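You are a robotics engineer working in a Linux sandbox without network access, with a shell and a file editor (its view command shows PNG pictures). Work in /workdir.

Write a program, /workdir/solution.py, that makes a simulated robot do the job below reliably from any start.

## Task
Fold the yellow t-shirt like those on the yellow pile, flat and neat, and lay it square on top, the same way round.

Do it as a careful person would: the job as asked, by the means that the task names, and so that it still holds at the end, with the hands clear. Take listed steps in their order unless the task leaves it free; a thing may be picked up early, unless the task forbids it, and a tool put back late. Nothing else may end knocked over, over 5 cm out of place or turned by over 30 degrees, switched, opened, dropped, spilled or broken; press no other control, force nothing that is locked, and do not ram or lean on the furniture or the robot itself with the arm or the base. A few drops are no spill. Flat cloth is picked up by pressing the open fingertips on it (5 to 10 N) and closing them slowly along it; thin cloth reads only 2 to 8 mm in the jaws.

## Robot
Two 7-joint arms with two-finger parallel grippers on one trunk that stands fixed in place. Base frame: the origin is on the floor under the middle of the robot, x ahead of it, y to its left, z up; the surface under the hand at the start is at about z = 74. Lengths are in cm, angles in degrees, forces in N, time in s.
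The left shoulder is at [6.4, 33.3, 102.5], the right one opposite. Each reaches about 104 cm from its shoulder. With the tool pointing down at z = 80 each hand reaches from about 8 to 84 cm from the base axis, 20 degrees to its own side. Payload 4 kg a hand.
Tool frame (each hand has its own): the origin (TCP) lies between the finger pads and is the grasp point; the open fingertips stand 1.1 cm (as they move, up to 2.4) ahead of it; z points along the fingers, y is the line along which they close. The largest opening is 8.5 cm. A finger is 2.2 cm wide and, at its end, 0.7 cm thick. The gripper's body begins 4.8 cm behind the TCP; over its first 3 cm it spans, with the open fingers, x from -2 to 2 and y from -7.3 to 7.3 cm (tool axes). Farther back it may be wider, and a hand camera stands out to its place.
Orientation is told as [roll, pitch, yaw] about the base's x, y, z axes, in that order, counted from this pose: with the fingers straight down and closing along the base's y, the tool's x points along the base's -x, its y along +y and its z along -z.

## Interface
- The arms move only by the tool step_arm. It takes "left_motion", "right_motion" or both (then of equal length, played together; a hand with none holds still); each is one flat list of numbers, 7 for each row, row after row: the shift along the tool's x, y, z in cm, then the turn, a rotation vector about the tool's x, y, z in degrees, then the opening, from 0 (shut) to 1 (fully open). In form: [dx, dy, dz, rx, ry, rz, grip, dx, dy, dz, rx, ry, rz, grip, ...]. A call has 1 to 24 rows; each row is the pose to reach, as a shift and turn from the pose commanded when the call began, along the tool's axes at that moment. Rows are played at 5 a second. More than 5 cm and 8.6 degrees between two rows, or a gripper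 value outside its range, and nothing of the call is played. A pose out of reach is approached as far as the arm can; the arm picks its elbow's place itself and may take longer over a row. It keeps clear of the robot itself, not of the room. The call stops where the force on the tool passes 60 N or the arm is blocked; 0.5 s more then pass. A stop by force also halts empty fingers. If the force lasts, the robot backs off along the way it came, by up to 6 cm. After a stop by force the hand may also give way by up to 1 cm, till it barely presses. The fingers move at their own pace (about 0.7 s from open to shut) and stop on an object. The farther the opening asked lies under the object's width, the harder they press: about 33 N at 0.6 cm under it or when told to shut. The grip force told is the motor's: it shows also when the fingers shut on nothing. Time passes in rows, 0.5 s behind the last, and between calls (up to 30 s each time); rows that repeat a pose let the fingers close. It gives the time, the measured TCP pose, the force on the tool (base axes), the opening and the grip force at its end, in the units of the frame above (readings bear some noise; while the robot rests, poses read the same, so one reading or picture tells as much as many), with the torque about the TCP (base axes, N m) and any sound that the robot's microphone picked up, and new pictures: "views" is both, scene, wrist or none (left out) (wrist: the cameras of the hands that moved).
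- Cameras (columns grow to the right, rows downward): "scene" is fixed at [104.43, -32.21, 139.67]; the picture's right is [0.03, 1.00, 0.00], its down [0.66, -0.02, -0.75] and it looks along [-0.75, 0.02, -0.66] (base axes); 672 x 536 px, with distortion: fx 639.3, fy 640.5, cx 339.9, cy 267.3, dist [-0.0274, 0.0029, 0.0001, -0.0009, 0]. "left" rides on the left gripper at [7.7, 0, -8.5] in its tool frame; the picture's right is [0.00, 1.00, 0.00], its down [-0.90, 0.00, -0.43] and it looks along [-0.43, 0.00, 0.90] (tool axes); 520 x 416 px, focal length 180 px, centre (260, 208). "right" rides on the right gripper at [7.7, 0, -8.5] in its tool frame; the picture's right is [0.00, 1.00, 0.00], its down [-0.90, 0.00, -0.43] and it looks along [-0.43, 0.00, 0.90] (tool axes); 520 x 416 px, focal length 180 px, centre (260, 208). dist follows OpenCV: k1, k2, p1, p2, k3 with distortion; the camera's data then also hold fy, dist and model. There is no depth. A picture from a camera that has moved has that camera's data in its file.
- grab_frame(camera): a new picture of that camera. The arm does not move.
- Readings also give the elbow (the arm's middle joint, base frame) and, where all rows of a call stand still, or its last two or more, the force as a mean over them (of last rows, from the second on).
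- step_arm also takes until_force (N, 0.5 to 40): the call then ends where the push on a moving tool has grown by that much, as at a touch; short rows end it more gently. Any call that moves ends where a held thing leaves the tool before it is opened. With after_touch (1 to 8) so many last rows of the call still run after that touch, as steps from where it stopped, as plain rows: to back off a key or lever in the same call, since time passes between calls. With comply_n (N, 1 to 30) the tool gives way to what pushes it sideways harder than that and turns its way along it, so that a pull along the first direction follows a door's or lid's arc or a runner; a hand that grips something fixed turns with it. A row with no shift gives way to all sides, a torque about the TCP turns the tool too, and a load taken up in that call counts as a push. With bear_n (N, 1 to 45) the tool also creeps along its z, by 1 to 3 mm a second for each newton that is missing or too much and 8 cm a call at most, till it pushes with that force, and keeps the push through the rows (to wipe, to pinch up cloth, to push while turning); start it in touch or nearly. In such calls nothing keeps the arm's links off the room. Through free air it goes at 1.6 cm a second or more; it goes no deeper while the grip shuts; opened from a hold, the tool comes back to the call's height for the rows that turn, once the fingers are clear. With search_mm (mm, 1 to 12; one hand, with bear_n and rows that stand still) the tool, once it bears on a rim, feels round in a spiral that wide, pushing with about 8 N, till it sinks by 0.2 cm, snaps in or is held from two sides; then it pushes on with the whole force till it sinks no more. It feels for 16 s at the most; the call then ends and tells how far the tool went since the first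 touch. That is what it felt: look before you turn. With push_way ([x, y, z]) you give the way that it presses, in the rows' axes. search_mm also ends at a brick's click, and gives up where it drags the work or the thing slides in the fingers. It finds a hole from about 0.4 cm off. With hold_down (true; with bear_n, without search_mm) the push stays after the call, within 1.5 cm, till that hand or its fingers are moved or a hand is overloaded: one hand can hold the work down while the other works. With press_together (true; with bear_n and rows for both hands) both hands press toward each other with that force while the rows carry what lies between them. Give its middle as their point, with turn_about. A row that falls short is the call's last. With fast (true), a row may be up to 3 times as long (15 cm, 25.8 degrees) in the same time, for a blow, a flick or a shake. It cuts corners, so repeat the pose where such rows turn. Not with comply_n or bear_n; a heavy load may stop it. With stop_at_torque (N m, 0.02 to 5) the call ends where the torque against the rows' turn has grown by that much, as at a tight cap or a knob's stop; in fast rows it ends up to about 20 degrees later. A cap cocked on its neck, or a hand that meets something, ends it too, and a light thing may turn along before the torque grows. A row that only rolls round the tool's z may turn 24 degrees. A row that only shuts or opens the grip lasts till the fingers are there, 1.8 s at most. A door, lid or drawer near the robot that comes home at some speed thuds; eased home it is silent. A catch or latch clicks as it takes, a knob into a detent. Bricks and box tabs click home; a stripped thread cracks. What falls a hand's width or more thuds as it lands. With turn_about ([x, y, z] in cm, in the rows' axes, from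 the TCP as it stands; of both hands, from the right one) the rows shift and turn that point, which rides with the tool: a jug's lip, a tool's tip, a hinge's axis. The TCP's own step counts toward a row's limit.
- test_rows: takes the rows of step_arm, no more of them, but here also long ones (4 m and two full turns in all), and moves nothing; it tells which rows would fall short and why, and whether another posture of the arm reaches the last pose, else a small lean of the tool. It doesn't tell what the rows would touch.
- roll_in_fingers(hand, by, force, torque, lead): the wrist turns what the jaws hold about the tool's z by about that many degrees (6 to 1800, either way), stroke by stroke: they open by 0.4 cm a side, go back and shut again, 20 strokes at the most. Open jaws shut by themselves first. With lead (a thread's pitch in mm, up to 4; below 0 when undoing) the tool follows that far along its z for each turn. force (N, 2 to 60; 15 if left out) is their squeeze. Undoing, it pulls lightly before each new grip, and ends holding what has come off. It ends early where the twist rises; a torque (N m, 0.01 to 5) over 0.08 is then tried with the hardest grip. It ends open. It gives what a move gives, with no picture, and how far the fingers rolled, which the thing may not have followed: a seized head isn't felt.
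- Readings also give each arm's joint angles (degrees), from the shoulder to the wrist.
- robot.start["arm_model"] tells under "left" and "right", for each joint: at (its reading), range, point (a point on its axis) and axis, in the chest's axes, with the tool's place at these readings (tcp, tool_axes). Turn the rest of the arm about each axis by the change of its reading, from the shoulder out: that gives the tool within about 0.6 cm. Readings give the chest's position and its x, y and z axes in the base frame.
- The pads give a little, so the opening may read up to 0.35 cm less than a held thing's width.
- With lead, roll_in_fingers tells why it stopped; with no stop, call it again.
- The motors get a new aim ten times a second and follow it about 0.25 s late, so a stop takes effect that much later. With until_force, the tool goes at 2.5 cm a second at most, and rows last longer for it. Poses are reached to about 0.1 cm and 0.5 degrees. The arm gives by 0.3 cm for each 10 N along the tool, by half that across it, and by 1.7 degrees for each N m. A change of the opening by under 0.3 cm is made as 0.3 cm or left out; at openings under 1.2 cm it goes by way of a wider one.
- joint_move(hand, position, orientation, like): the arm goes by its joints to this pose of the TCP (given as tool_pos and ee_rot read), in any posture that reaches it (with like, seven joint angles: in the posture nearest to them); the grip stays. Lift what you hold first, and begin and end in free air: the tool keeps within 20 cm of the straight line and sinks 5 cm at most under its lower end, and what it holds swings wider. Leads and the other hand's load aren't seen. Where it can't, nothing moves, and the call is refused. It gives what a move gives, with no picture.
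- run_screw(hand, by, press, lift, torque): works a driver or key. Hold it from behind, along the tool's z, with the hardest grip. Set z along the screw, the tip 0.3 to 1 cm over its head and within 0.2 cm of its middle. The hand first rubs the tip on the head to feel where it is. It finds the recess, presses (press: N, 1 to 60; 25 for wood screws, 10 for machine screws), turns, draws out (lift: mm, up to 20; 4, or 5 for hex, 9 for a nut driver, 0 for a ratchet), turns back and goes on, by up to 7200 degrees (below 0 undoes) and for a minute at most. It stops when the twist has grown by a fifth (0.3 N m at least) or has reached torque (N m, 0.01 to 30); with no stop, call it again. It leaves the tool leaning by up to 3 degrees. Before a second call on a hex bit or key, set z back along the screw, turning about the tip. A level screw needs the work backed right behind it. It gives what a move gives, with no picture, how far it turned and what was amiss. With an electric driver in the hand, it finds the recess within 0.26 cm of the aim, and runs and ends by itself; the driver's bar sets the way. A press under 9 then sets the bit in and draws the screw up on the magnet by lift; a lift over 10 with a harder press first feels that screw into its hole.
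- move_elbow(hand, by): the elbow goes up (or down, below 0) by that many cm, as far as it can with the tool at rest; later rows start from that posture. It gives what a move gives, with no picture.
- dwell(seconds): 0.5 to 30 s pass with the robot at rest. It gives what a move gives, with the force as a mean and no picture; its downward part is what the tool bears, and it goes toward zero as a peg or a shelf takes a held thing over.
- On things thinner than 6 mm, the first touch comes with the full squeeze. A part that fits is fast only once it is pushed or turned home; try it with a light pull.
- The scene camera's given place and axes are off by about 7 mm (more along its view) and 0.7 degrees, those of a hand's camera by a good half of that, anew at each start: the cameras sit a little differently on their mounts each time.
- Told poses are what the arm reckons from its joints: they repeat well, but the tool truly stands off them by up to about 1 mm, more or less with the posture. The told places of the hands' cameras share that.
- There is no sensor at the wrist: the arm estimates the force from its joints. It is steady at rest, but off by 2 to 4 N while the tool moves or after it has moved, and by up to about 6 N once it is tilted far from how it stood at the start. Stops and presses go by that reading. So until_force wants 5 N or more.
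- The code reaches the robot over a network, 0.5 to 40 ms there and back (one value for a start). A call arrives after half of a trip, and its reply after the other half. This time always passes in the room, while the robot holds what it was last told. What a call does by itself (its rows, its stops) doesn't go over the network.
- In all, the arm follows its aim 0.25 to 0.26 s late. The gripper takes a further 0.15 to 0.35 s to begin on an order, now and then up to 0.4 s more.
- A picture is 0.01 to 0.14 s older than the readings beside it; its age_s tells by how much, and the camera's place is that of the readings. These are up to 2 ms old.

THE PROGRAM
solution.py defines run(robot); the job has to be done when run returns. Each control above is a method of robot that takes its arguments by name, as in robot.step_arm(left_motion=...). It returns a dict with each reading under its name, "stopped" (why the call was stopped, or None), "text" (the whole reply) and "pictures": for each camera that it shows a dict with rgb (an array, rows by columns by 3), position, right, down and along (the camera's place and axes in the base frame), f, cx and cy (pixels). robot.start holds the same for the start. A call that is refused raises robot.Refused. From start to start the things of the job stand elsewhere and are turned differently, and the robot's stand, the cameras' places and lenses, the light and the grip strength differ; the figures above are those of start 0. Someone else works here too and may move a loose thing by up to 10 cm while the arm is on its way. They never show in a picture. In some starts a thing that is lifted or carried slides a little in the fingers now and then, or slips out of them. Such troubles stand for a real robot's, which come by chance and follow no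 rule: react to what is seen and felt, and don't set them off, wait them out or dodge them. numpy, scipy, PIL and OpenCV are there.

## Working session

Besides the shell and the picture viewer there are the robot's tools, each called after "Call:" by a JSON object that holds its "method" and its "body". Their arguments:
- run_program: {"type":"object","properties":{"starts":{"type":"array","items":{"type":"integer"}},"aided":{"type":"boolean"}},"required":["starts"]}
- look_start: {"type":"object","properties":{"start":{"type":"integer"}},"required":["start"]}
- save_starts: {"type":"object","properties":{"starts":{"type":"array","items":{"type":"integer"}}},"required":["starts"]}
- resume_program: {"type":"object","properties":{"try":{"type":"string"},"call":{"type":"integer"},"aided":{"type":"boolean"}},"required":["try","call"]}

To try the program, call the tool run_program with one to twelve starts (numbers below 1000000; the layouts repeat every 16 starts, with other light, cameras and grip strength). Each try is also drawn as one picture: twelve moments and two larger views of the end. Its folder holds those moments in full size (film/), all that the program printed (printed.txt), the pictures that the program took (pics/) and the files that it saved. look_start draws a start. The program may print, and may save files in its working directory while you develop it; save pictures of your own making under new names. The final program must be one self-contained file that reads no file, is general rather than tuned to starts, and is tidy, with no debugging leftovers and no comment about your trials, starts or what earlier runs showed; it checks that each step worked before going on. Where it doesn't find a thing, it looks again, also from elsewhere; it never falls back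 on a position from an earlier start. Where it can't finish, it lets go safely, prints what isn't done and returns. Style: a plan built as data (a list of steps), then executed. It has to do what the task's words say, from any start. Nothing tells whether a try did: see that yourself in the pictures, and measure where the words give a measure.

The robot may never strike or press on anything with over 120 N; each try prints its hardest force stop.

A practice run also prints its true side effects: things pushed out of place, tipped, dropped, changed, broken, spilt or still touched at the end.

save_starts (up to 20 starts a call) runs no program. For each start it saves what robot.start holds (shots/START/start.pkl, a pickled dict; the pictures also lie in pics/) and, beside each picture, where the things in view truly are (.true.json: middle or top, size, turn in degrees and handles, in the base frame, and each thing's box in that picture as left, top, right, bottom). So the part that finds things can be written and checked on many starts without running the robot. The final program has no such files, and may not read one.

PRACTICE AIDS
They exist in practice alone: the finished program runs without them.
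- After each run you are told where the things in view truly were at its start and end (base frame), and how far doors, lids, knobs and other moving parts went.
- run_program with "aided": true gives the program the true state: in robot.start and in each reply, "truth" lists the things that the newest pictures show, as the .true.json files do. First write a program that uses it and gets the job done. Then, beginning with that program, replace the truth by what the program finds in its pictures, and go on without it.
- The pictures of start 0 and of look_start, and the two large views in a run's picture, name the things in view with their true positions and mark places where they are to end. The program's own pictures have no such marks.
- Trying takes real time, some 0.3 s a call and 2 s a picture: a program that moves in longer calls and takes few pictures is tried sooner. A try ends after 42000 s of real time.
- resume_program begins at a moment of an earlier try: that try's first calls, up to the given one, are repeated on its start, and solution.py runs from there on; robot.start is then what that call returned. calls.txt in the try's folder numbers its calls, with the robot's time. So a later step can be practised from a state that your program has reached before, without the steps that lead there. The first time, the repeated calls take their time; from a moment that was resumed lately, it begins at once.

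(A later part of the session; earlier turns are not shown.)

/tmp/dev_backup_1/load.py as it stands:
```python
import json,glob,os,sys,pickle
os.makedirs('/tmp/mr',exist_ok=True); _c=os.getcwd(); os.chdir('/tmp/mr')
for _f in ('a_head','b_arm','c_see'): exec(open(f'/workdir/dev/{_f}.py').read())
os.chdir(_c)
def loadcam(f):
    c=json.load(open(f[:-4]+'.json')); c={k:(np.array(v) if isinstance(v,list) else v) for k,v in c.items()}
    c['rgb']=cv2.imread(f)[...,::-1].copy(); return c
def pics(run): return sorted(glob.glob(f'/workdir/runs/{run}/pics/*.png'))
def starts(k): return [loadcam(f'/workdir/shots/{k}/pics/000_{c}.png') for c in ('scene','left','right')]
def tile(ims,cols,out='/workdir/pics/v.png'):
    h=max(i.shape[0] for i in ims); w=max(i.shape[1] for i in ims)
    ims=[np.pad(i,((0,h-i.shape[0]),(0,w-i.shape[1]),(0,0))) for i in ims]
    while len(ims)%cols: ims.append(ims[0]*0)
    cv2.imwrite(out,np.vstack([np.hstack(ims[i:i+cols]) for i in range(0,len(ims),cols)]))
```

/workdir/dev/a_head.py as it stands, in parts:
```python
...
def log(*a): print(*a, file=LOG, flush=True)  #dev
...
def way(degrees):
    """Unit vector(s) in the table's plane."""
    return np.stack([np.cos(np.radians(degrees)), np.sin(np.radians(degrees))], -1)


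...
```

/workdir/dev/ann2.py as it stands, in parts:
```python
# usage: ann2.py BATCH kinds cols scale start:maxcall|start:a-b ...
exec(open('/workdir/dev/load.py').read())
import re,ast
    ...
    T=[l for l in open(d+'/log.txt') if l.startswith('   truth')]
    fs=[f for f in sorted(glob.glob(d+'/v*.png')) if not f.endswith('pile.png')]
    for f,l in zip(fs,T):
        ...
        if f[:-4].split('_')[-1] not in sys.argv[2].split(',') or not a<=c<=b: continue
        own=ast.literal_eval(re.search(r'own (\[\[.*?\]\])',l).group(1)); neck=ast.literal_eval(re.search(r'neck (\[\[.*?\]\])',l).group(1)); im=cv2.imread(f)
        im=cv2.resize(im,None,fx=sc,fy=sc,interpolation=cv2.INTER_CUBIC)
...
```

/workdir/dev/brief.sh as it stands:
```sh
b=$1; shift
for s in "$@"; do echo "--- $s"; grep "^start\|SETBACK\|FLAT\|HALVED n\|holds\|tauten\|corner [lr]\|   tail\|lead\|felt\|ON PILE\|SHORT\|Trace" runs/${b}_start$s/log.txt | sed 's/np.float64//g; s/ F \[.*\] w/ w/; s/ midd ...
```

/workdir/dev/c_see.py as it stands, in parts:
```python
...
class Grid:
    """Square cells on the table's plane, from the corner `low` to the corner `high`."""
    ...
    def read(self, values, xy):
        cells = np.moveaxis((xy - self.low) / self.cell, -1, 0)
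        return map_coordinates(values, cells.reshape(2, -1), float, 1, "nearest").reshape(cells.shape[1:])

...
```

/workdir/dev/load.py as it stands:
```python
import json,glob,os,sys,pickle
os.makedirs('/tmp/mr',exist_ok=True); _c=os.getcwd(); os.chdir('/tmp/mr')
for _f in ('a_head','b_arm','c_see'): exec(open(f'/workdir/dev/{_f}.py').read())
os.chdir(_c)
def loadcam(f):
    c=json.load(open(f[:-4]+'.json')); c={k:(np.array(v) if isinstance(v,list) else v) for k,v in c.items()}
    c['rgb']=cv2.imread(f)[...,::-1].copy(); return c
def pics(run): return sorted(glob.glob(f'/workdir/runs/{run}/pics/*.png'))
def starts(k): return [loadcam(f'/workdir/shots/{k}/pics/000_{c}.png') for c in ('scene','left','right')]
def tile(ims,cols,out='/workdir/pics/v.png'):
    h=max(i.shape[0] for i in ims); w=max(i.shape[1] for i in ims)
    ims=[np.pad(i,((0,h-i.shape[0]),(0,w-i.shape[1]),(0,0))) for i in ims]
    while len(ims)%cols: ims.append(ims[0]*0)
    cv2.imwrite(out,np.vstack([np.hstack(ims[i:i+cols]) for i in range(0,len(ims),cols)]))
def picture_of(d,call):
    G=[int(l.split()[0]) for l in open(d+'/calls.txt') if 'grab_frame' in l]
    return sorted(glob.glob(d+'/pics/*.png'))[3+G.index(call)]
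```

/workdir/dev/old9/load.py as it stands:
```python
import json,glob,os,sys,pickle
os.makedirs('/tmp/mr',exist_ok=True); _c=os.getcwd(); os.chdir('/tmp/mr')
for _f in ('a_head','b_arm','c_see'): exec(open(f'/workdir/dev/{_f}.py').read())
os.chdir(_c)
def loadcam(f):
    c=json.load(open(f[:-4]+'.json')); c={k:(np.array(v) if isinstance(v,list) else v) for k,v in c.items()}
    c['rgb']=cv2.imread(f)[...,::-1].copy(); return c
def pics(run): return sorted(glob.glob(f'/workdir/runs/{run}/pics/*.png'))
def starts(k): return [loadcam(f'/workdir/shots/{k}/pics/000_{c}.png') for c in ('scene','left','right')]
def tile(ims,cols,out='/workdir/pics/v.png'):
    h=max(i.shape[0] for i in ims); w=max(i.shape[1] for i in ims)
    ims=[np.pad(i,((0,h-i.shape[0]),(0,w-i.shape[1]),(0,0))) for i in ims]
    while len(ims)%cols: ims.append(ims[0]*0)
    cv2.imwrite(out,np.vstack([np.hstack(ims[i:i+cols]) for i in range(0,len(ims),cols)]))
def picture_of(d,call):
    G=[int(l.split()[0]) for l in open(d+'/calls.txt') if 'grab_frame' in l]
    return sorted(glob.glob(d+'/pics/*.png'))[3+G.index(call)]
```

```bash
cd /workdir; bash dev/brief.sh 012 41 42 43 44 46 47 | cut -c1-165; grep -h "^==" runs/012_start47/log.txt; grep -h "PLACES\|HALVED at" runs/012_start*/log.txt | cut -c1-200
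```

```text
--- 41
start 0 {'again': False, 'redo': True, 'more': 0, 'near': 1.9, 'stop': 375}
   lead neck False
   tail 35.1 False
   tauten 33.2 -> 42.6 taut True w 0.28 0.33
   corner right True [16.7, 13.6] 14.3 effort 0.0
   tauten 11.9 -> 14.9 taut True w 0.28 0.25
[70] t=153.1 FLAT top 3.58 max 9.0 low 6.40 wrinkles 0.13 area 683 print 0 at [-1.4, 23.5] turn 12
   SETBACK the shirt does not lie open
   lead hem True
   tail 39.6 False
   tauten 37.8 -> 42.4 taut True w 0.28 0.33
   corner right False [4.3, 20.8] 26.5 effort 0.0
   tauten 24.9 -> 32.7 taut True w 0.28 0.35
[110] t=246.7 FLAT top 2.47 max 6.4 low 4.16 wrinkles 0.30 area 923 print 0 at [1.6, 21.4] turn 41
   SETBACK the shirt does not lie open
   lead shoulder True
   tail 34.5 True
   tail 43.7 False
   tauten 41.8 -> 48.5 taut False w 0.33 0.28
   corner left False [0.1, 26.4] 35.9 effort 0.8
   tauten 34.1 -> 43.6 taut True w 0.33 0.28
[161] t=364.5 FLAT top 3.31 max 9.2 low 4.60 wrinkles 0.08 area 697 print 62 at [4.8, 29.4] turn -61
   SETBACK the shirt does not lie open
   lead shoulder True
--- 42
start 10 {'again': True, 'redo': False, 'more': 0, 'near': 1.3, 'stop': 375}
   lead neck False
   tail 40.8 True
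   tail 43.2 False
   tauten 41.2 -> 48.6 taut False w 0.24 0.44
   corner left False [3.8, 16.9] 32.8 effort 0.0
   tauten 31.6 -> 38.9 taut True w 0.48 0.44
[58] t=123.6 FLAT top 1.20 max 2.4 low 1.31 wrinkles 0.16 area 1194 print 0 at [0.9, 21.4] turn -79
   holds [('hem', (31.4), [[11.2, 2.0], [-12.9, 2.8]]), ('sleeve', (50.7), [[20.3, 30.5], [-9.6, 32.8]])]
   SETBACK the shirt does not come to lie flat
   lead sleeve True
   tail 29.7 False
   tauten 27.9 -> 39.6 taut False w 0.48 0.48
   corner left False [-0.8, 22.7] 29.6 effort 0.0
   tauten 27.3 -> 36.2 taut True w 0.2 0.48
[98] t=217.9 FLAT top 4.17 max 9.3 low 10.23 wrinkles 0.48 area 604 print 0 at [-1.1, 26.8] turn -8
   SETBACK the shirt does not lie open
   lead shoulder True
   tail 43.1 True
   tail 45.0 False
   tauten 43.4 -> 48.9 taut False w 0.41 0.41
   corner left False [4.6, 25.1] 38.4 effort 0.0
   tauten 37.6 -> 45.0 taut True w 0.31 0.48
[149] t=332.5 FLAT top 1.27 max 3.7 low 6.96 wrinkles 0.20 area 1006 print 0 at [-1.0, 26.0] turn 3
   SETBACK the shirt does not lie open
   lead shoulder True
   tail 42.1 True
   tail 40.6 False
--- 43
start 6 {'again': False, 'redo': True, 'more': 0.6, 'near': 1.9, 'stop': 375}
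   lead neck False
   tail 36.9 False
   tauten 35.2 -> 46.5 taut False w 0.24 0.28
   corner right True [10.2, 24.4] 27.7 effort 0.0
   tauten 26.3 -> 30.7 taut True w 0.24 0.24
[59] t=115.6 FLAT top 0.65 max 1.7 low 2.20 wrinkles 0.26 area 1298 print 79 at [0.7, 26.1] turn -4
   holds [('shoulder', (0.1), [[-12.8, 35.5], [13.4, 37.2]]), ('hem', (2.0), [[-13.0, 1.5], [6.9, 4.9]])]
   tauten 26.5 -> 31.3 taut True w 0.0 0.36
   SETBACK the cloth has slipped from the fingers
   lead None False
   tail 44.3 True
   tail 45.0 False
   tauten 43.1 -> 48.8 taut False w 0.2 0.44
   corner left False [-3.8, 19.3] 28.2 effort 1.0
   SHORT clock: 219.1 left joints allow a turn about the tool's z of: [210.0, -210.0]
   SETBACK an arm fell short
   tail 43.2 False
   tauten 41.7 -> 48.6 taut False w 0.28 0.44
   corner left False [-1.1, 16.3] 28.4 effort 0.9
   tauten 26.0 -> 31.3 taut True w 0.4 0.44
[138] t=295.3 FLAT top 4.48 max 8.2 low 5.28 wrinkles 0.39 area 607 print 40 at [4.7, 23.1] turn -64
   SETBACK the shirt does not lie open
   lead shoulder True
   tail 39.7 True
   tail 42.7 False
   tauten 40.9 -> 48.3 taut False w 0.52 0.48
   corner left False [-1.0, 20.3] 30.8 effort 0.7
   SHORT clock: 380.8 left joints allow a turn about the tool's z of: [200.0, -200.0]
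   SETBACK an arm fell short
--- 44
start 11 {'again': False, 'redo': True, 'more': 0.6, 'near': 1.3, 'stop': 375}
   lead neck False
   tail 41.3 False
   tauten 39.7 -> 47.8 taut True w 0.2 0.24
   corner right True [7.7, 23.3] 28.2 effort 0.0
   tauten 27.2 -> 31.1 taut True w 0.2 0.28
[58] t=114.8 FLAT top 2.29 max 4.1 low 2.65 wrinkles 0.42 area 957 print 26 at [-4.3, 27.4] turn -3
   holds [('sleeve', (0.3), [[-11.5, 32.7], [8.5, 32.3]]), ('hem', (0.2), [[-13.6, 6.2], [11.8, 5.4]])]
   tauten 20.0 -> 34.0 taut False w 0.72 0.2
[70] t=150.4 FLAT top 1.01 max 3.5 low 4.53 wrinkles 0.35 area 1054 print 56 at [-4.4, 29.8] turn -4
   holds [('hem', (0.2), [[-13.3, 7.9], [12.7, 10.7]]), ('shoulder', (0.3), [[-13.8, 36.0], [12.3, 37.5]])]
   tauten 25.3 -> 31.1 taut True w 0.32 0.0
   SETBACK the cloth has slipped from the fingers
   lead None False
   tail 38.5 True
   tail 45.3 False
   tauten 43.5 -> 49.0 taut False w 0.32 0.32
   corner left False [-1.0, 23.2] 33.1 effort 1.0
   tauten 31.1 -> 36.8 taut True w 0.24 0.32
[130] t=275.7 FLAT top 1.96 max 5.6 low 6.20 wrinkles 0.19 area 905 print 0 at [-0.6, 24.5] turn 85
   SETBACK the shirt does not lie open
   lead shoulder True
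   tail 42.2 True
   tail 45.9 False
   tauten 44.3 -> 49.0 taut False w 0.32 0.32
   corner left False [5.0, 28.8] 41.3 effort 0.4
   SETBACK stopped in row 2 (left hand): the arm was blocked
   tail 45.4 False
--- 46
start 6 {'again': False, 'redo': True, 'more': 0.6, 'near': 1.9, 'stop': 375}
   lead neck False
   tail 36.1 False
   tauten 34.2 -> 45.8 taut False w 0.53 0.33
   corner right True [12.5, 23.1] 25.3 effort 0.0
   tauten 23.6 -> 26.7 taut True w 0.47 0.33
   SETBACK stopped in row 8 (left hand): the held thing left the tool
   SETBACK the shirt's far end is out of reach
   tail 42.6 False
   tauten 40.9 -> 48.8 taut False w 0.45 0.25
   corner right False [-4.9, 20.2] 35.6 effort 0.0
   tauten 35.1 -> 39.8 taut True w 0.35 0.45
[84] t=183.4 FLAT top 2.74 max 7.2 low 3.29 wrinkles 0.31 area 995 print 2 at [-2.0, 19.2] turn -50
   holds [('hem', (85.4), [[11.0, 11.8], [-24.3, 10.3]]), ('sleeve', (82.5), [[10.7, 24.2], [-13.8, 24.5]])]
   SETBACK the shirt does not come to lie flat
   lead sleeve True
   tail 25.3 True
   tail 43.1 True
   tail 43.6 False
   tauten 42.2 -> 48.9 taut False w 0.28 0.4
   corner right False [0.9, 27.3] 36.1 effort 0.0
   tauten 34.1 -> 36.5 taut True w 0.28 0.33
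[146] t=328.5 FLAT top 1.63 max 5.3 low 2.82 wrinkles 0.22 area 1071 print 0 at [-0.5, 22.0] turn -82
   holds [('hem', (27.1), [[5.0, 1.7], [-12.6, 3.1]]), ('sleeve', (63.2), [[17.1, 29.2], [-10.6, 32.7]])]
   SETBACK the shirt does not come to lie flat
   lead sleeve True
   tail 27.9 True
   tail 36.6 True
   tail 40.1 False
--- 47
start 0 {'again': False, 'redo': True, 'more': 0, 'near': 1.9, 'stop': 375}
   lead neck False
   tail 40.5 False
   tauten 38.8 -> 47.0 taut True w 0.29 0.24
   corner right True [17.5, 17.4] 18.3 effort 0.0
   tauten 16.7 -> 21.0 taut True w 0.29 0.19
[59] t=133.1 FLAT top 0.90 max 2.5 low 2.79 wrinkles 0.29 area 1142 print 81 at [-1.6, 23.9] turn -16
   holds [('shoulder', (0.2), [[-12.7, 34.6], [11.9, 37.6]]), ('hem', (0.3), [[-5.5, 0.5], [14.1, 5.8]])]
   tauten 24.7 -> 29.1 taut True w 0.31 0.41
[76] t=170.9 FLAT top 0.61 max 1.8 low 1.08 wrinkles 0.21 area 1310 print 86 at [0.5, 26.8] turn 9
   holds [('hem', (0.3), [[-13.8, 3.8], [12.7, 4.1]]), ('shoulder', (0.1), [[-13.1, 37.3], [14.3, 35.8]])]
   tauten 26.0 -> 31.5 taut True w 0.29 0.41
[88] t=203.7 FLAT top 0.49 max 1.4 low 0.90 wrinkles 0.13 area 1332 print 90 at [-0.1, 26.1] turn -4
   tauten 26.9 -> 31.3 taut True w 0.36 0.29
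[103] t=236.3 HALVED near 20.4 far [40.4, 41.2, 41.7, 39.7] sides [15.3, 16.9] crooked 0.10 wrinkles 0.23 print 92
[109] t=240.5 HALVED near 20.4 far [40.3, 41.3, 41.9, 39.8] sides [15.2, 16.9] crooked 0.11 wrinkles 0.19 print 92
[131] t=273.0 ON PILE x [-8.5, 9.1] y [-10.8, 11.2] half [9.4, 11.6] overhang -0.3 print off -1.0 0.6 wrinkles 0.47 overlap [0.6, 0.3]
   felt [0.8, 0.8, 0.8, 0.9]
[150] t=301.1 ON PILE x [-8.5, 9.4] y [-10.7, 11.5] half [9.4, 11.6] overhang -0.0 print off -0.3 0.9 wrinkles 0.40 overlap [0.5, 1.2]
== map the table t=0.0 call 0
== find the pile t=10.3 call 5
== choose the working place t=19.0 call 11
== clear the working place t=19.0 call 11
== pick up the shirt t=42.4 call 21
== draw the shirt out t=57.4 call 29
== open the shirt out t=80.5 call 39
== spread the shirt face up t=129.9 call 57
== fold the shirt in half t=203.7 call 89
== check the halved shirt t=231.1 call 100
== bring the pile in reach of both hands t=236.3 call 104
== take the halved shirt t=238.4 call 107
== fold the shirt's sides onto the pile t=255.1 call 115
== pat the shirt flat t=270.3 call 129
== check the shirt on the pile t=299.9 call 148
== put the pile back t=301.1 call 153
   PLACES spot [4.5, 23.1] up 80 cost 1.1; pile [45.3, 28.7] up -32 to [41.9, 19.9] own [1.8, -9.3] cost 2.9 lean 36; early 0.0 late 0.6
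   PLACES spot [6.1, 22.0] up 80 cost 1.3; pile [42.9, 34.0] up -7 to [43.4, 16.0] own [2.6, -17.8] cost 3.1 lean 26; early 0.0 late 4.5
   HALVED at [7.4, 20.6] up 25
   PLACES spot [5.0, 22.7] up 85 cost 1.7; pile [51.9, 34.8] up 9 to [52.8, 12.6] own [-2.4, -22.2] cost 4.4 lean 34; early 0.0 late 0.5
   PLACES spot [5.5, 24.7] up 85 cost 1.7; pile [44.1, 24.3] up 30 to [47.8, 13.4] own [-2.2, -11.2] cost 4.2 lean 32; early 0.0 late 1.1
   HALVED at [15.3, 23.5] up 60
   PLACES spot [8.1, 22.7] up 85 cost 1.9; pile [48.5, 23.1] up -17 to [46.9, 15.6] own [0.6, -7.6] cost 2.9 lean 38; early 0.1 late 0.5
   PLACES spot [30.5, 25.5] up 0 cost 11.1; pile [54.3, 20.4] up 0 to [62.5, 18.9] own [8.3, -1.6] cost 2.2 lean 12; early 0.0 late 11.1
   HALVED at [26.6, 13.6] up 0
   PLACES spot [8.1, 22.7] up 85 cost 1.9; pile [58.5, 33.1] up 1 to [44.8, 13.5] own [-14.1, -19.4] cost 4.7 lean 30; early 0.0 late 0.5
   PLACES spot [42.6, 23.0] up 80 cost 4.4; pile [81.4, 17.6] up -14 to [81.4, 17.6] own [0.0, 0.0] cost 1.6 lean 36; early 0.0 late 0.5
   PLACES spot [4.5, 23.1] up 80 cost 1.1; pile [45.2, 28.4] up -27 to [41.9, 17.8] own [1.9, -11.0] cost 2.8 lean 30; early 0.0 late 0.5
   PLACES spot [7.2, 23.2] up 85 cost 1.8; pile [42.1, 30.8] up -4 to [44.0, 14.3] own [3.0, -16.3] cost 3.2 lean 32; early 0.0 late 6.7
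   PLACES spot [7.5, 22.7] up 85 cost 1.5; pile [61.0, 23.7] up 29 to [45.5, 12.5] own [-19.0, -2.4] cost 4.0 lean 28; early 4.3 late 0.7
   PLACES spot [3.2, 22.5] up 80 cost 1.3; pile [20.5, 33.7] up -31 to [39.2, 16.6] own [24.9, -4.9] cost 3.7 lean 28; early 0.0 late 61.2
   HALVED at [1.7, 15.5] up 5
```

```bash
cd /workdir; python3 dev/ann2.py 012 halved,stacked 3 1.6 40 47; ls runs/009_start*/v*halved* runs/009_start*/v*stack* 2>/dev/null; cat dev/world.py | head -120
```

```text
6
runs/009_start16/v097_halved.png
runs/009_start22/v081_halved.png
runs/009_start22/v087_halved.png
runs/009_start22/v107_stacked.png
runs/009_start26/v090_halved.png
runs/009_start29/v094_halved.png
runs/009_start29/v100_halved.png
runs/009_start29/v120_stacked.png
runs/009_start31/v083_halved.png
runs/009_start31/v089_halved.png
runs/009_start31/v109_stacked.png
"""Crude single-layer cloth for the mock (no self-collision): checks logic and directions only."""
import numpy as np, cv2, json
from scipy.spatial import Delaunay
HALF=[(0,0),(15.7,0),(15.7,29.5),(22,27.4),(26,35.6),(14.2,41.9),(5.3,44.8),(3,43.3),(0,42.8)]
POLY=np.array(HALF+[(-x,y) for x,y in HALF[-2:0:-1]])
class World:
    def __init__(s,m,T,seed=0,flat=None):
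        s.T=T; s.rng=np.random.default_rng(seed); tr=m.start['truth']
        s.piles=[t for t in tr if t['name'].startswith('folded')]; s.pile=max(s.piles,key=lambda t:t['centre'][2])
        sh=[t for t in tr if t['name']=='yellow t-shirt'][0]; c=np.array(sh['centre']); s.uL=T.uv(c)[0]-39
        B=np.vstack([np.linspace(a,b,max(1,round(np.linalg.norm(b-a)/2.4)),endpoint=False) for a,b in zip(POLY,np.roll(POLY,-1,0))])
        G=np.array([(x+1.2*(j%2),y) for j,y in enumerate(np.arange(0,46,2.1)) for x in np.arange(-27.6,27,2.4)])
        P32=POLY.astype(np.float32); G=G[[cv2.pointPolygonTest(P32,tuple(map(float,g)),True)>1.2 for g in G]]
        s.X=X=np.vstack([B,G]); F=Delaunay(X).simplices
        s.F=F=F[[cv2.pointPolygonTest(P32,tuple(map(float,X[f].mean(0))),True)>0.2 for f in F]]
        E=np.unique(np.sort(np.vstack([F[:,[0,1]],F[:,[1,2]],F[:,[0,2]]]),1),axis=0)
        cols=[]; 
        for e in E[s.rng.permutation(len(E))]:
            for used,l in cols:
                if e[0] not in used and e[1] not in used: used|=set(e); l.append(e); break
            else: cols.append((set(e),[e]))
        s.cols=[(np.array(l)[:,0],np.array(l)[:,1],np.linalg.norm(X[np.array(l)[:,0]]-X[np.array(l)[:,1]],axis=1)) for _,l in cols]
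        D=np.linalg.norm(X[:,None]-X[None],axis=2); s.D=D
        s.bi,s.bj=np.where(np.triu((D>3.6)&(D<5.2))); s.bl=D[s.bi,s.bj]
        nk=(np.array(sh['neck'])-c)[:2]; nk/=np.linalg.norm(nk); R=np.array([[nk[1],-nk[0]],nk])
        Y=X-[0,22]; r=np.linalg.norm(Y,axis=1)[:,None]; k=.36+.2*np.exp(-np.linalg.norm(X-[5.3,44.8],axis=1)[:,None]/5)
        s.P=np.c_[c[:2]+(Y*k)@R,76+2*np.sin(X[:,0]*.8)*np.cos(X[:,1]*.7)]
        s.V=s.P*0; s.held={}; s.layer=np.zeros(len(X)); s.k=0; s.last={}; s.frozen=True
        if flat is not None: s.P=flat(X); s.frozen=False
        s.key=[int(np.argmin(np.linalg.norm(X-p,axis=1))) for p in ((-15.7,0),(15.7,0),(26,35.6),(-26,35.6),(0,42.8))]
    def ground(s,P):
        uv=s.T.uv(P); g=np.where(uv[:,1]>1.2,74.1,1.0); g=np.where(P[:,2]<71,1.0,g)
        c=np.array(s.pile['centre']); a=np.radians(s.pile['yaw']); d=P[:,:2]-c[:2]
        on=(np.abs(d@[np.cos(a),np.sin(a)])<9.6)&(np.abs(d@[-np.sin(a),np.cos(a)])<11.6)&(P[:,2]>78)
        return np.where(on,80.3,g)
    def step(s,m):
        tips={}
        for h in('left','right'):
            p,R=m.pose(h); tips[h]=t=p+R[:,2]*2.0
            if m.w[h]<0.6 and h not in s.held:
                d=np.linalg.norm((s.P-t)*[1,1,.4],axis=1); i=np.where(d<min(2.4,d.min()+.9))[0]
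                i=np.where(np.linalg.norm(s.X-[6,43.5],axis=1)<1.8)[0] if s.frozen else i; s.held[h]=(i,(s.P[i]-t)*(0 if s.frozen else .5)); s.frozen&=len(i)==0
        if len(s.held)==2 and min(m.w.values())>1.0 and all(len(v[0]) for v in s.held.values()) and tips['left'][2]<78:
            a,b=(s.X[s.held[h][0]].mean(0) for h in('left','right')); ta,tb=tips['left'][:2],tips['right'][:2]
            if abs(a[1]-b[1])<6 and abs(a[0]-b[0])>18 and a[0]<b[0]:
                r=(tb-ta)/np.linalg.norm(tb-ta); u=np.array([-r[1],r[0]]); y0=(a[1]+b[1])/2; Y=s.X[:,1]-y0
                halved=15<y0<29
                if halved: Y=np.abs(s.X[:,1]-22.0)-0.3
                s.P=np.c_[(ta+tb)/2+np.outer(s.X[:,0]-(a[0]+b[0])/2,r)+np.outer(Y,u),74.1+0.2*halved*(s.X[:,1]>22)]; s.V*=0; s.layer[:]=0; s.held={}
        for h in('left','right'):
            if m.w[h]>1.5: s.held.pop(h,None)
        c=np.array(s.pile['centre']); a=np.radians(s.pile['yaw']); ex=np.array([np.cos(a),np.sin(a)]); ey=np.array([-ex[1],ex[0]]); t=tips['right']; d=t[:2]-c[:2]
        if t[2]<77 and abs(d@ex)<10.55 and abs(d@ey)<12.55 and 'right' in s.last:
            mv=np.r_[(t-s.last['right'])[:2],0]; s.P[s.P[:,2]>80]+=mv
            for q in s.piles: q['centre']=(np.array(q['centre'])+mv).round(2).tolist()
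        if s.frozen or (not s.held and np.abs(s.V).max()<2): s.last=tips; return
        n=18; dt=.02; P=s.P
        for k in range(n):
            s.V=s.V*.93; s.V[:,2]-=981*dt*.8; Q=P+s.V*dt; g=s.ground(P); pen=np.maximum(g-Q[:,2],0)
            d=Q[s.bj]-Q[s.bi]; l=np.linalg.norm(d,axis=1)+1e-9; c=d*(np.minimum(l-s.bl,0)/l*.004)[:,None]
            for a in range(3): Q[:,a]+=np.bincount(s.bi,c[:,a],len(Q))-np.bincount(s.bj,c[:,a],len(Q))
            for it in range(4):
                for h,(i,off) in s.held.items():
                    if len(i):
                        t=s.last.get(h,tips[h])+(tips[h]-s.last.get(h,tips[h]))*(k+1)/n; Q[i]=t+off
                        r=Q-t; l=np.linalg.norm(r,axis=1)+1e-9; L=s.D[i].min(0)+1.2; Q-=r*(np.maximum(l-L,0)/l)[:,None]
                for i,j,L in s.cols:
                    d=Q[j]-Q[i]; l=np.sqrt((d*d).sum(1))+1e-9; c=d*((l-L)/l*.5)[:,None]; Q[i]+=c; Q[j]-=c
            on=Q[:,2]<g; d=(Q-P)[:,:2]; l=np.linalg.norm(d,axis=1)+1e-9
            Q[:,:2]-=d*(on*np.minimum(1,.7*np.maximum(pen,g-Q[:,2])/l))[:,None]; Q[:,2]=np.maximum(Q[:,2],g)
            s.V=(Q-P)/dt; P=Q
        s.P=P; s.k+=1; s.layer[P[:,2]>g+.8]=s.k; s.last=tips
    def taut(s,m):
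        i,j=(s.held[h][0] for h in('left','right'))
        return len(i)*len(j)>0 and np.linalg.norm(s.last['left']-s.last['right'])>np.linalg.norm(s.X[i].mean(0)-s.X[j].mean(0))+.5
    def truth(s):
        K=s.P[s.key].round(1).tolist()
        return [{'name':'yellow t-shirt','centre':s.P.mean(0).round(1).tolist(),'own_corners':K[:4],'neck':K[4],'corners':K[:4],'top_z':s.P[:,2].max(),'lies_open':0}]+s.piles
    def width(s,h,w): return 0.46 if h in s.held and len(s.held[h][0]) else w
    def paint(s,im,cam,P,X,F,order):
        d=P-cam['position']; z=d@cam['along']; uv=np.c_[d@cam['right'],d@cam['down']]/np.maximum(z,.1)[:,None]*cam['f']+[cam['cx'],cam['cy']]
        for f in F[order]:
            if z[f].min()<3: continue
            n=np.cross(P[f[1]]-P[f[0]],P[f[2]]-P[f[0]]); e1,e2=X[f[1]]-X[f[0]],X[f[2]]-X[f[0]]
            front=(n@(cam['position']-P[f[0]]))*(e1[0]*e2[1]-e1[1]*e2[0])>0; c=X[f].mean(0); col=(200,160,50)
            if front and (np.hypot(c[0],c[1]-26)<5 or np.hypot(abs(c[0])-3.6,c[1]-30.8)<1.7): col=(130,88,55)
            if front and np.hypot(c[0],c[1]-23.8)<2.1: col=(220,205,175)
            cv2.fillConvexPoly(im,(uv[f]*16).astype(np.int32),col,cv2.LINE_8,4)
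    def render(s,cam):
        x,y=np.meshgrid((np.arange(520)-260)/180.5,(np.arange(416)-208)/180.5)
        d=cam['along']+x[...,None]*cam['right']+y[...,None]*cam['down']; t=(74-cam['position'][2])/np.minimum(d[...,2],-1e-3)
        uv=s.T.uv(cam['position']+t[...,None]*d); im=np.zeros((416,520,3),np.uint8)+np.uint8([80,76,70])
        im[(uv[...,1]>1.2)&(uv[...,1]<78)&(uv[...,0]>s.uL-26)&(uv[...,0]<s.uL+104)]=(120,160,135)
        im[(uv[...,1]>9)&(uv[...,1]<42)&(uv[...,0]>s.uL-24)&(uv[...,0]<s.uL)]=(40,70,160)
        c=np.array(s.pile['centre']); a=np.radians(s.pile['yaw']); ex=np.array([np.cos(a),np.sin(a),0]); ey=np.array([-ex[1],ex[0],0])
        X=s.X.copy(); F=s.F[(np.abs(X[s.F].mean(1)[:,0])<9.9)&(X[s.F].mean(1)[:,1]>21.4)]; X[:,0]=X[:,0].clip(-8.6,8.6); X[:,1]=X[:,1].clip(22.8,43.8)
        for z in (74.5,76,77.5,79,80.2): s.paint(im,cam,np.array([c[0],c[1],z])+X[:,:1]*ex+(X[:,1:]-33.35)*ey,s.X,F,np.arange(len(F)))
        s.paint(im,cam,s.P+[0,0,.2],s.X,s.F,np.argsort(s.layer[s.F].mean(1)+s.P[s.F,2].mean(1)))
        im[335:]=25; im[240:,:180]=25; im[240:,340:]=25
        return cv2.GaussianBlur(im,(0,0),.6)
    def top(s):
        cam=dict(position=s.T.at(15,25,75),right=s.T.u,down=-s.T.v,along=np.array([0,0,-1.]),f=180.5,cx=260,cy=208)
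        return s.render(cam)[130:290,120:400]
```

View /workdir/pics/v.png

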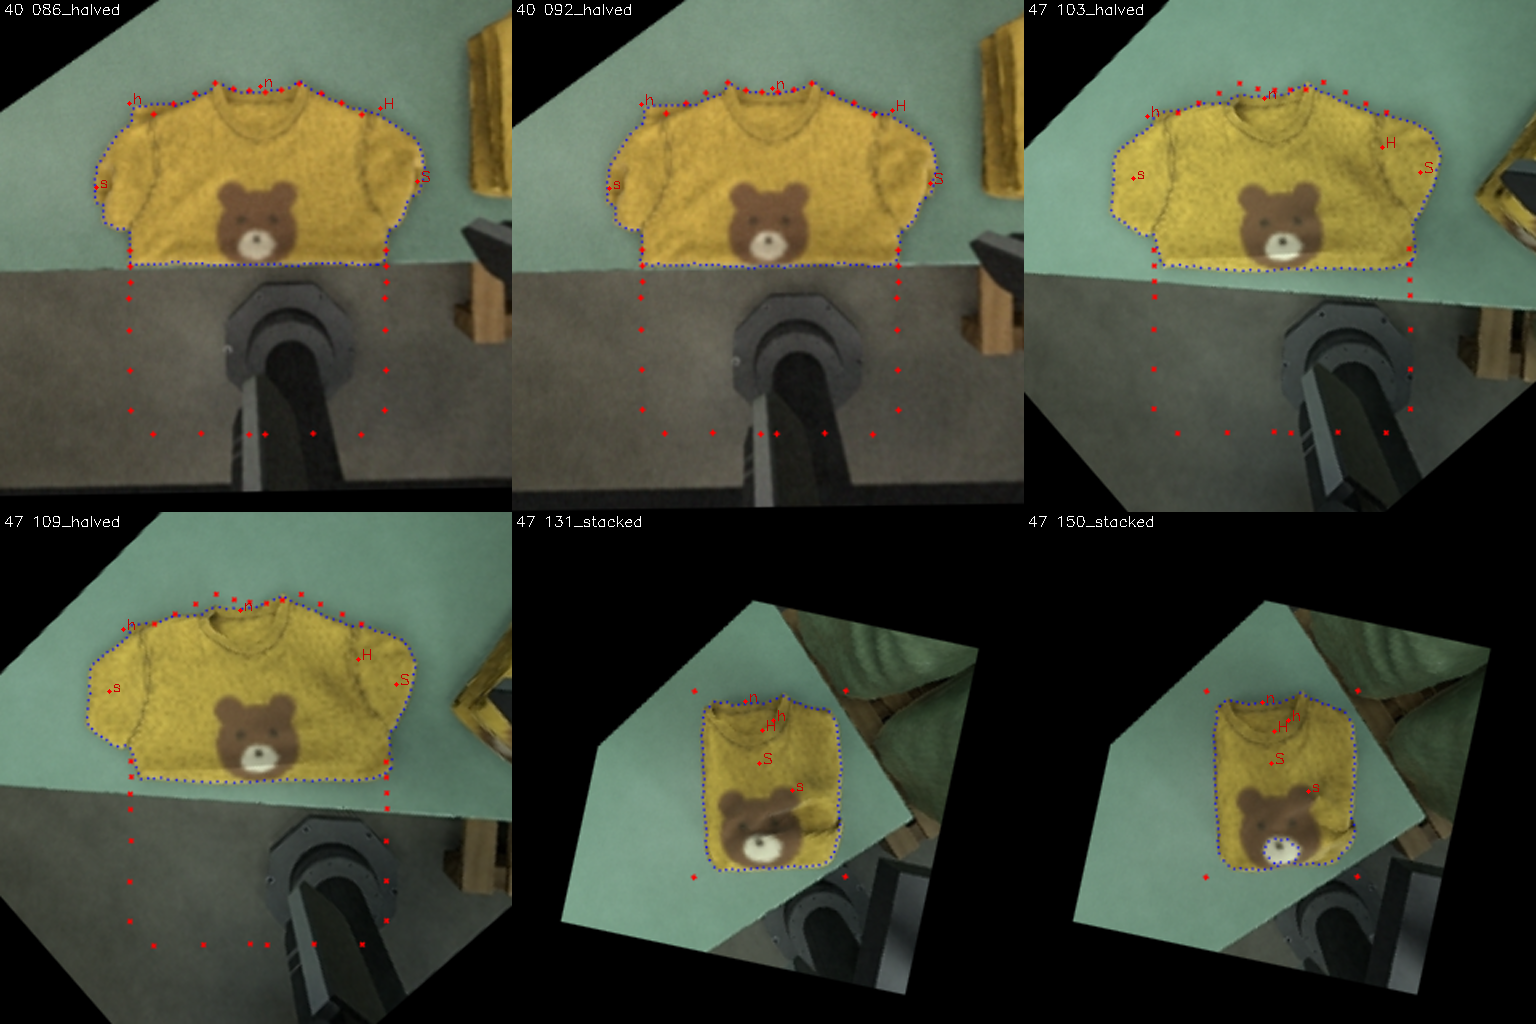

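```bash
cd /workdir; cat > /tmp/col.py <<'E'
exec(open('/workdir/dev/load.py').read())
import re,ast
rows=[];ims=[]
for d in sorted(glob.glob('/workdir/runs/009_start*')+glob.glob('/workdir/runs/012_start*')):
    T=[l for l in open(d+'/log.txt') if l.startswith('   truth')]
    fs=[f for f in sorted(glob.glob(d+'/v*.png')) if not f.endswith('pile.png')]
    for f,l in zip(fs,T):
        k=f[:-4].split('_')[-1]
        if k not in('halved','flat'): continue
        neck=ast.literal_eval(re.search(r'neck (\[\[.*?\]\])',l).group(1))[0]
        im=cv2.imread(f); r,g,b=im[...,::-1].astype(np.float32).transpose(2,0,1)
        pr=((r-g)/(abs(r-b)+1)>0.45)&(r-b>25)
        if pr[100:170,125:195].sum()/25<55 or abs(neck[0])>4 or neck[1]<40: continue
        L=np.log(g+5); dark=cv2.GaussianBlur(L,(0,0),4)-cv2.GaussianBlur(L,(0,0),.6)
        def rd(P): return map_coordinates(dark,[(54-P[...,1])*5,(P[...,0]+32)*5],order=1)
        arc=way(np.arange(-160,-19,7)); A=np.r_[arc*(5.9,6.6)+(0,43),arc*(4.4,5.0)+(0,43)]
        S=Grid((-4,-2.5),(4.1,2.1),0.25).xy.reshape(-1,2)
        sc=np.clip(rd(S[:,None]+A),-.05,.08).mean(1); i=sc.argmax()
        other=sc[np.abs(S[:,0]-S[i,0])>1.5].max()
        print(d[-11:],os.path.basename(f),'found',S[i],'truth',neck,'score',round(sc[i],3),round(other,3))
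        c=cv2.resize(im[30:130,100:220],None,fx=2,fy=2,interpolation=cv2.INTER_CUBIC)
        for p in (S[i]+A)[::3]: cv2.circle(c,(int(((p[0]+32)*5-100)*2),int(((54-p[1])*5-30)*2)),1,(255,0,0),-1)
        cv2.putText(c,d[-2:]+os.path.basename(f)[:6],(2,12),0,.4,(255,255,255),1); ims.append(c)
tile(ims,6)
E
python3 /tmp/col.py
```

```text
009_start16 v072_flat.png found [ 1.25 -2.5 ] truth [-0.7, 42.4, 0.2] score 0.025 0.017
009_start16 v084_flat.png found [ 0.5  -1.75] truth [-0.6, 42.4, 0.2] score 0.024 0.015
009_start16 v097_halved.png found [-0.25  0.25] truth [-1.5, 43.3, 0.2] score 0.028 0.014
009_start22 v069_flat.png found [ 0.   -0.25] truth [0.2, 41.3, 0.2] score 0.021 0.014
009_start25 v066_flat.png found [-2.   -0.75] truth [-3.0, 41.7, 0.2] score 0.021 0.012
009_start26 v065_flat.png found [-0.75 -0.5 ] truth [-0.3, 42.2, 0.2] score 0.02 0.018
009_start26 v077_flat.png found [ 0.25 -1.25] truth [0.1, 42.3, 0.2] score 0.019 0.01
009_start26 v090_halved.png found [0. 0.] truth [0.3, 41.3, 0.8] score 0.03 0.01
009_start29 v081_flat.png found [-1.  0.] truth [-0.9, 42.0, 0.2] score 0.027 0.011
009_start31 v058_flat.png found [ 1.25 -2.  ] truth [0.5, 42.0, 0.2] score 0.023 0.015
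009_start31 v070_flat.png found [ 0.25 -0.25] truth [0.4, 42.1, 0.2] score 0.023 0.011
009_start31 v083_halved.png found [1.25 0.  ] truth [1.9, 41.9, 0.5] score 0.025 0.007
009_start31 v089_halved.png found [1.25 0.  ] truth [1.9, 41.9, 0.5] score 0.025 0.008
012_start35 v120_flat.png found [-1.25 -1.25] truth [-0.3, 43.1, 0.2] score 0.023 0.012
012_start35 v133_flat.png found [ 0.25 -0.25] truth [0.3, 42.5, 0.2] score 0.029 0.009
012_start37 v059_flat.png found [ 1.  -2.5] truth [0.8, 42.3, 0.2] score 0.028 0.012
012_start40 v072_flat.png found [0. 0.] truth [-0.0, 43.1, 0.2] score 0.024 0.005
012_start40 v086_halved.png found [0.5  0.25] truth [0.5, 43.2, 0.2] score 0.033 0.007
012_start40 v092_halved.png found [0.5 0. ] truth [0.6, 43.0, 0.2] score 0.031 0.007
012_start43 v059_flat.png found [ 2.   -1.25] truth [1.2, 42.4, 0.2] score 0.023 0.02
```

View /workdir/pics/v.png

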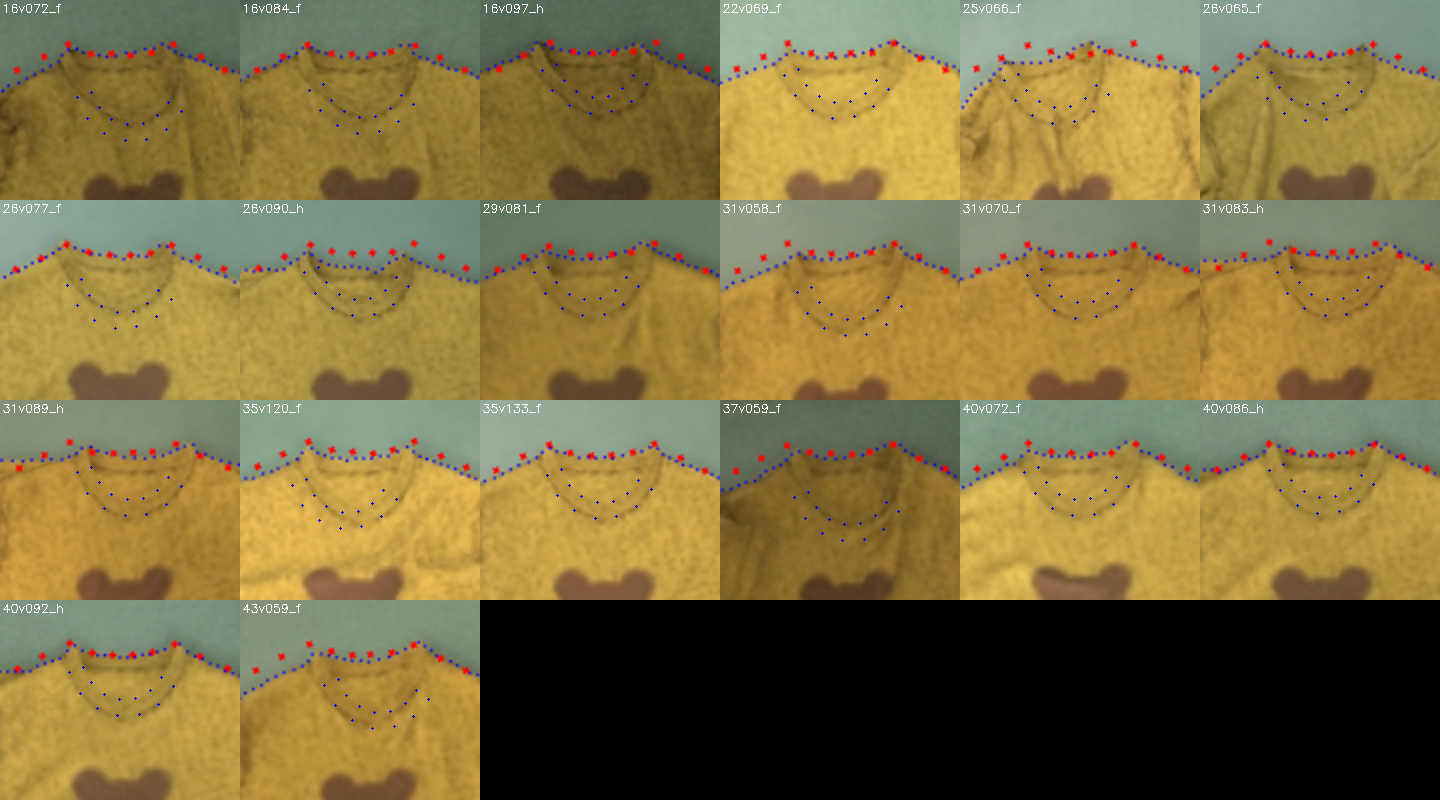

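```bash
cd /workdir; sed -i 's/A=np.r_\[arc\*(5.9,6.6)+(0,43),arc\*(4.4,5.0)+(0,43)\]/A=arc*(5.9,6.6)+(0,43)/; s/np.arange(-160,-19,7)/np.arange(-170,-9,4)/; s/cv2.GaussianBlur(L,(0,0),4)/cv2.GaussianBlur(L,(0,0),3)/; s/>0.45)/>0.33)/' /tmp/col.py; python3 /tmp/col.py
```

```text
009_start16 v048_flat.png found [-1.   -1.25] truth [0.2, 41.5, 0.2] score 0.036 0.014
009_start16 v060_flat.png found [0.75 0.25] truth [0.5, 42.2, 0.2] score 0.046 0.011
009_start16 v072_flat.png found [ 1.  -0.5] truth [-0.7, 42.4, 0.2] score 0.034 0.014
009_start16 v084_flat.png found [0.25 0.25] truth [-0.6, 42.4, 0.2] score 0.035 0.014
009_start16 v097_halved.png found [0.   0.25] truth [-1.5, 43.3, 0.2] score 0.039 0.012
009_start22 v057_flat.png found [-1.  -1.5] truth [0.3, 41.2, 0.2] score 0.022 0.013
009_start22 v069_flat.png found [-0.25  0.  ] truth [0.2, 41.3, 0.2] score 0.039 0.008
009_start22 v081_halved.png found [ 0.25 -0.25] truth [1.6, 41.3, 0.6] score 0.046 0.02
009_start22 v087_halved.png found [ 0.25 -0.25] truth [1.6, 41.4, 0.6] score 0.043 0.018
009_start25 v066_flat.png found [-2.25 -0.75] truth [-3.0, 41.7, 0.2] score 0.024 0.024
009_start26 v065_flat.png found [0.5 0.5] truth [-0.3, 42.2, 0.2] score 0.033 0.009
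009_start26 v077_flat.png found [0.   0.75] truth [0.1, 42.3, 0.2] score 0.041 0.01
009_start26 v090_halved.png found [0. 0.] truth [0.3, 41.3, 0.8] score 0.04 0.009
009_start29 v057_flat.png found [ 0.   -0.25] truth [-0.3, 42.2, 0.2] score 0.028 0.012
009_start29 v069_flat.png found [-0.5  0.5] truth [-0.7, 42.2, 0.2] score 0.036 0.009
009_start29 v081_flat.png found [-0.75  0.  ] truth [-0.9, 42.0, 0.2] score 0.038 0.009
009_start29 v094_halved.png found [-0.5   0.25] truth [-0.0, 42.0, 0.6] score 0.035 0.013
009_start29 v100_halved.png found [-0.75  0.  ] truth [-0.1, 41.9, 0.6] score 0.035 0.011
009_start30 v147_flat.png found [-1.25  1.  ] truth [-1.6, 40.8, 0.2] score 0.033 0.006
009_start31 v058_flat.png found [ 0.25 -1.  ] truth [0.5, 42.0, 0.2] score 0.037 0.006
009_start31 v070_flat.png found [ 0.25 -0.25] truth [0.4, 42.1, 0.2] score 0.044 0.014
009_start31 v083_halved.png found [1.25 0.  ] truth [1.9, 41.9, 0.5] score 0.044 0.014
009_start31 v089_halved.png found [1.25 0.  ] truth [1.9, 41.9, 0.5] score 0.043 0.014
012_start34 v148_flat.png found [-2.5 -1. ] truth [-3.4, 41.9, 0.2] score 0.031 0.011
012_start35 v120_flat.png found [-0.25 -0.25] truth [-0.3, 43.1, 0.2] score 0.036 0.015
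012_start35 v133_flat.png found [0.25 0.  ] truth [0.3, 42.5, 0.2] score 0.05 0.012
012_start36 v131_flat.png found [-3.  0.] truth [-1.5, 42.0, 0.2] score 0.028 0.008
012_start37 v059_flat.png found [ 1.  -0.5] truth [0.8, 42.3, 0.2] score 0.026 0.015
012_start39 v058_flat.png found [-2.25 -1.  ] truth [-2.9, 43.4, 0.2] score 0.034 0.008
012_start40 v060_flat.png found [ 0.25 -0.25] truth [0.1, 42.5, 0.2] score 0.032 0.017
012_start40 v072_flat.png found [0.   0.25] truth [-0.0, 43.1, 0.2] score 0.046 0.007
012_start40 v086_halved.png found [0.5  0.25] truth [0.5, 43.2, 0.2] score 0.047 0.01
012_start40 v092_halved.png found [0.5 0. ] truth [0.6, 43.0, 0.2] score 0.05 0.008
012_start43 v059_flat.png found [ 0.75 -0.25] truth [1.2, 42.4, 0.2] score 0.035 0.015
012_start44 v070_flat.png found [-2.5  1. ] truth [-0.7, 40.8, 0.2] score 0.017 0.011
012_start47 v076_flat.png found [-0.75  0.  ] truth [-1.4, 43.2, 0.2] score 0.04 0.009
012_start47 v088_flat.png found [-1.5 -0.5] truth [-1.7, 43.5, 0.2] score 0.027 0.015
012_start47 v103_halved.png found [-1.5  -0.25] truth [-1.9, 41.7, 0.2] score 0.037 0.018
012_start47 v109_halved.png found [-1.5  -0.25] truth [-1.9, 41.7, 0.2] score 0.04 0.017
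```

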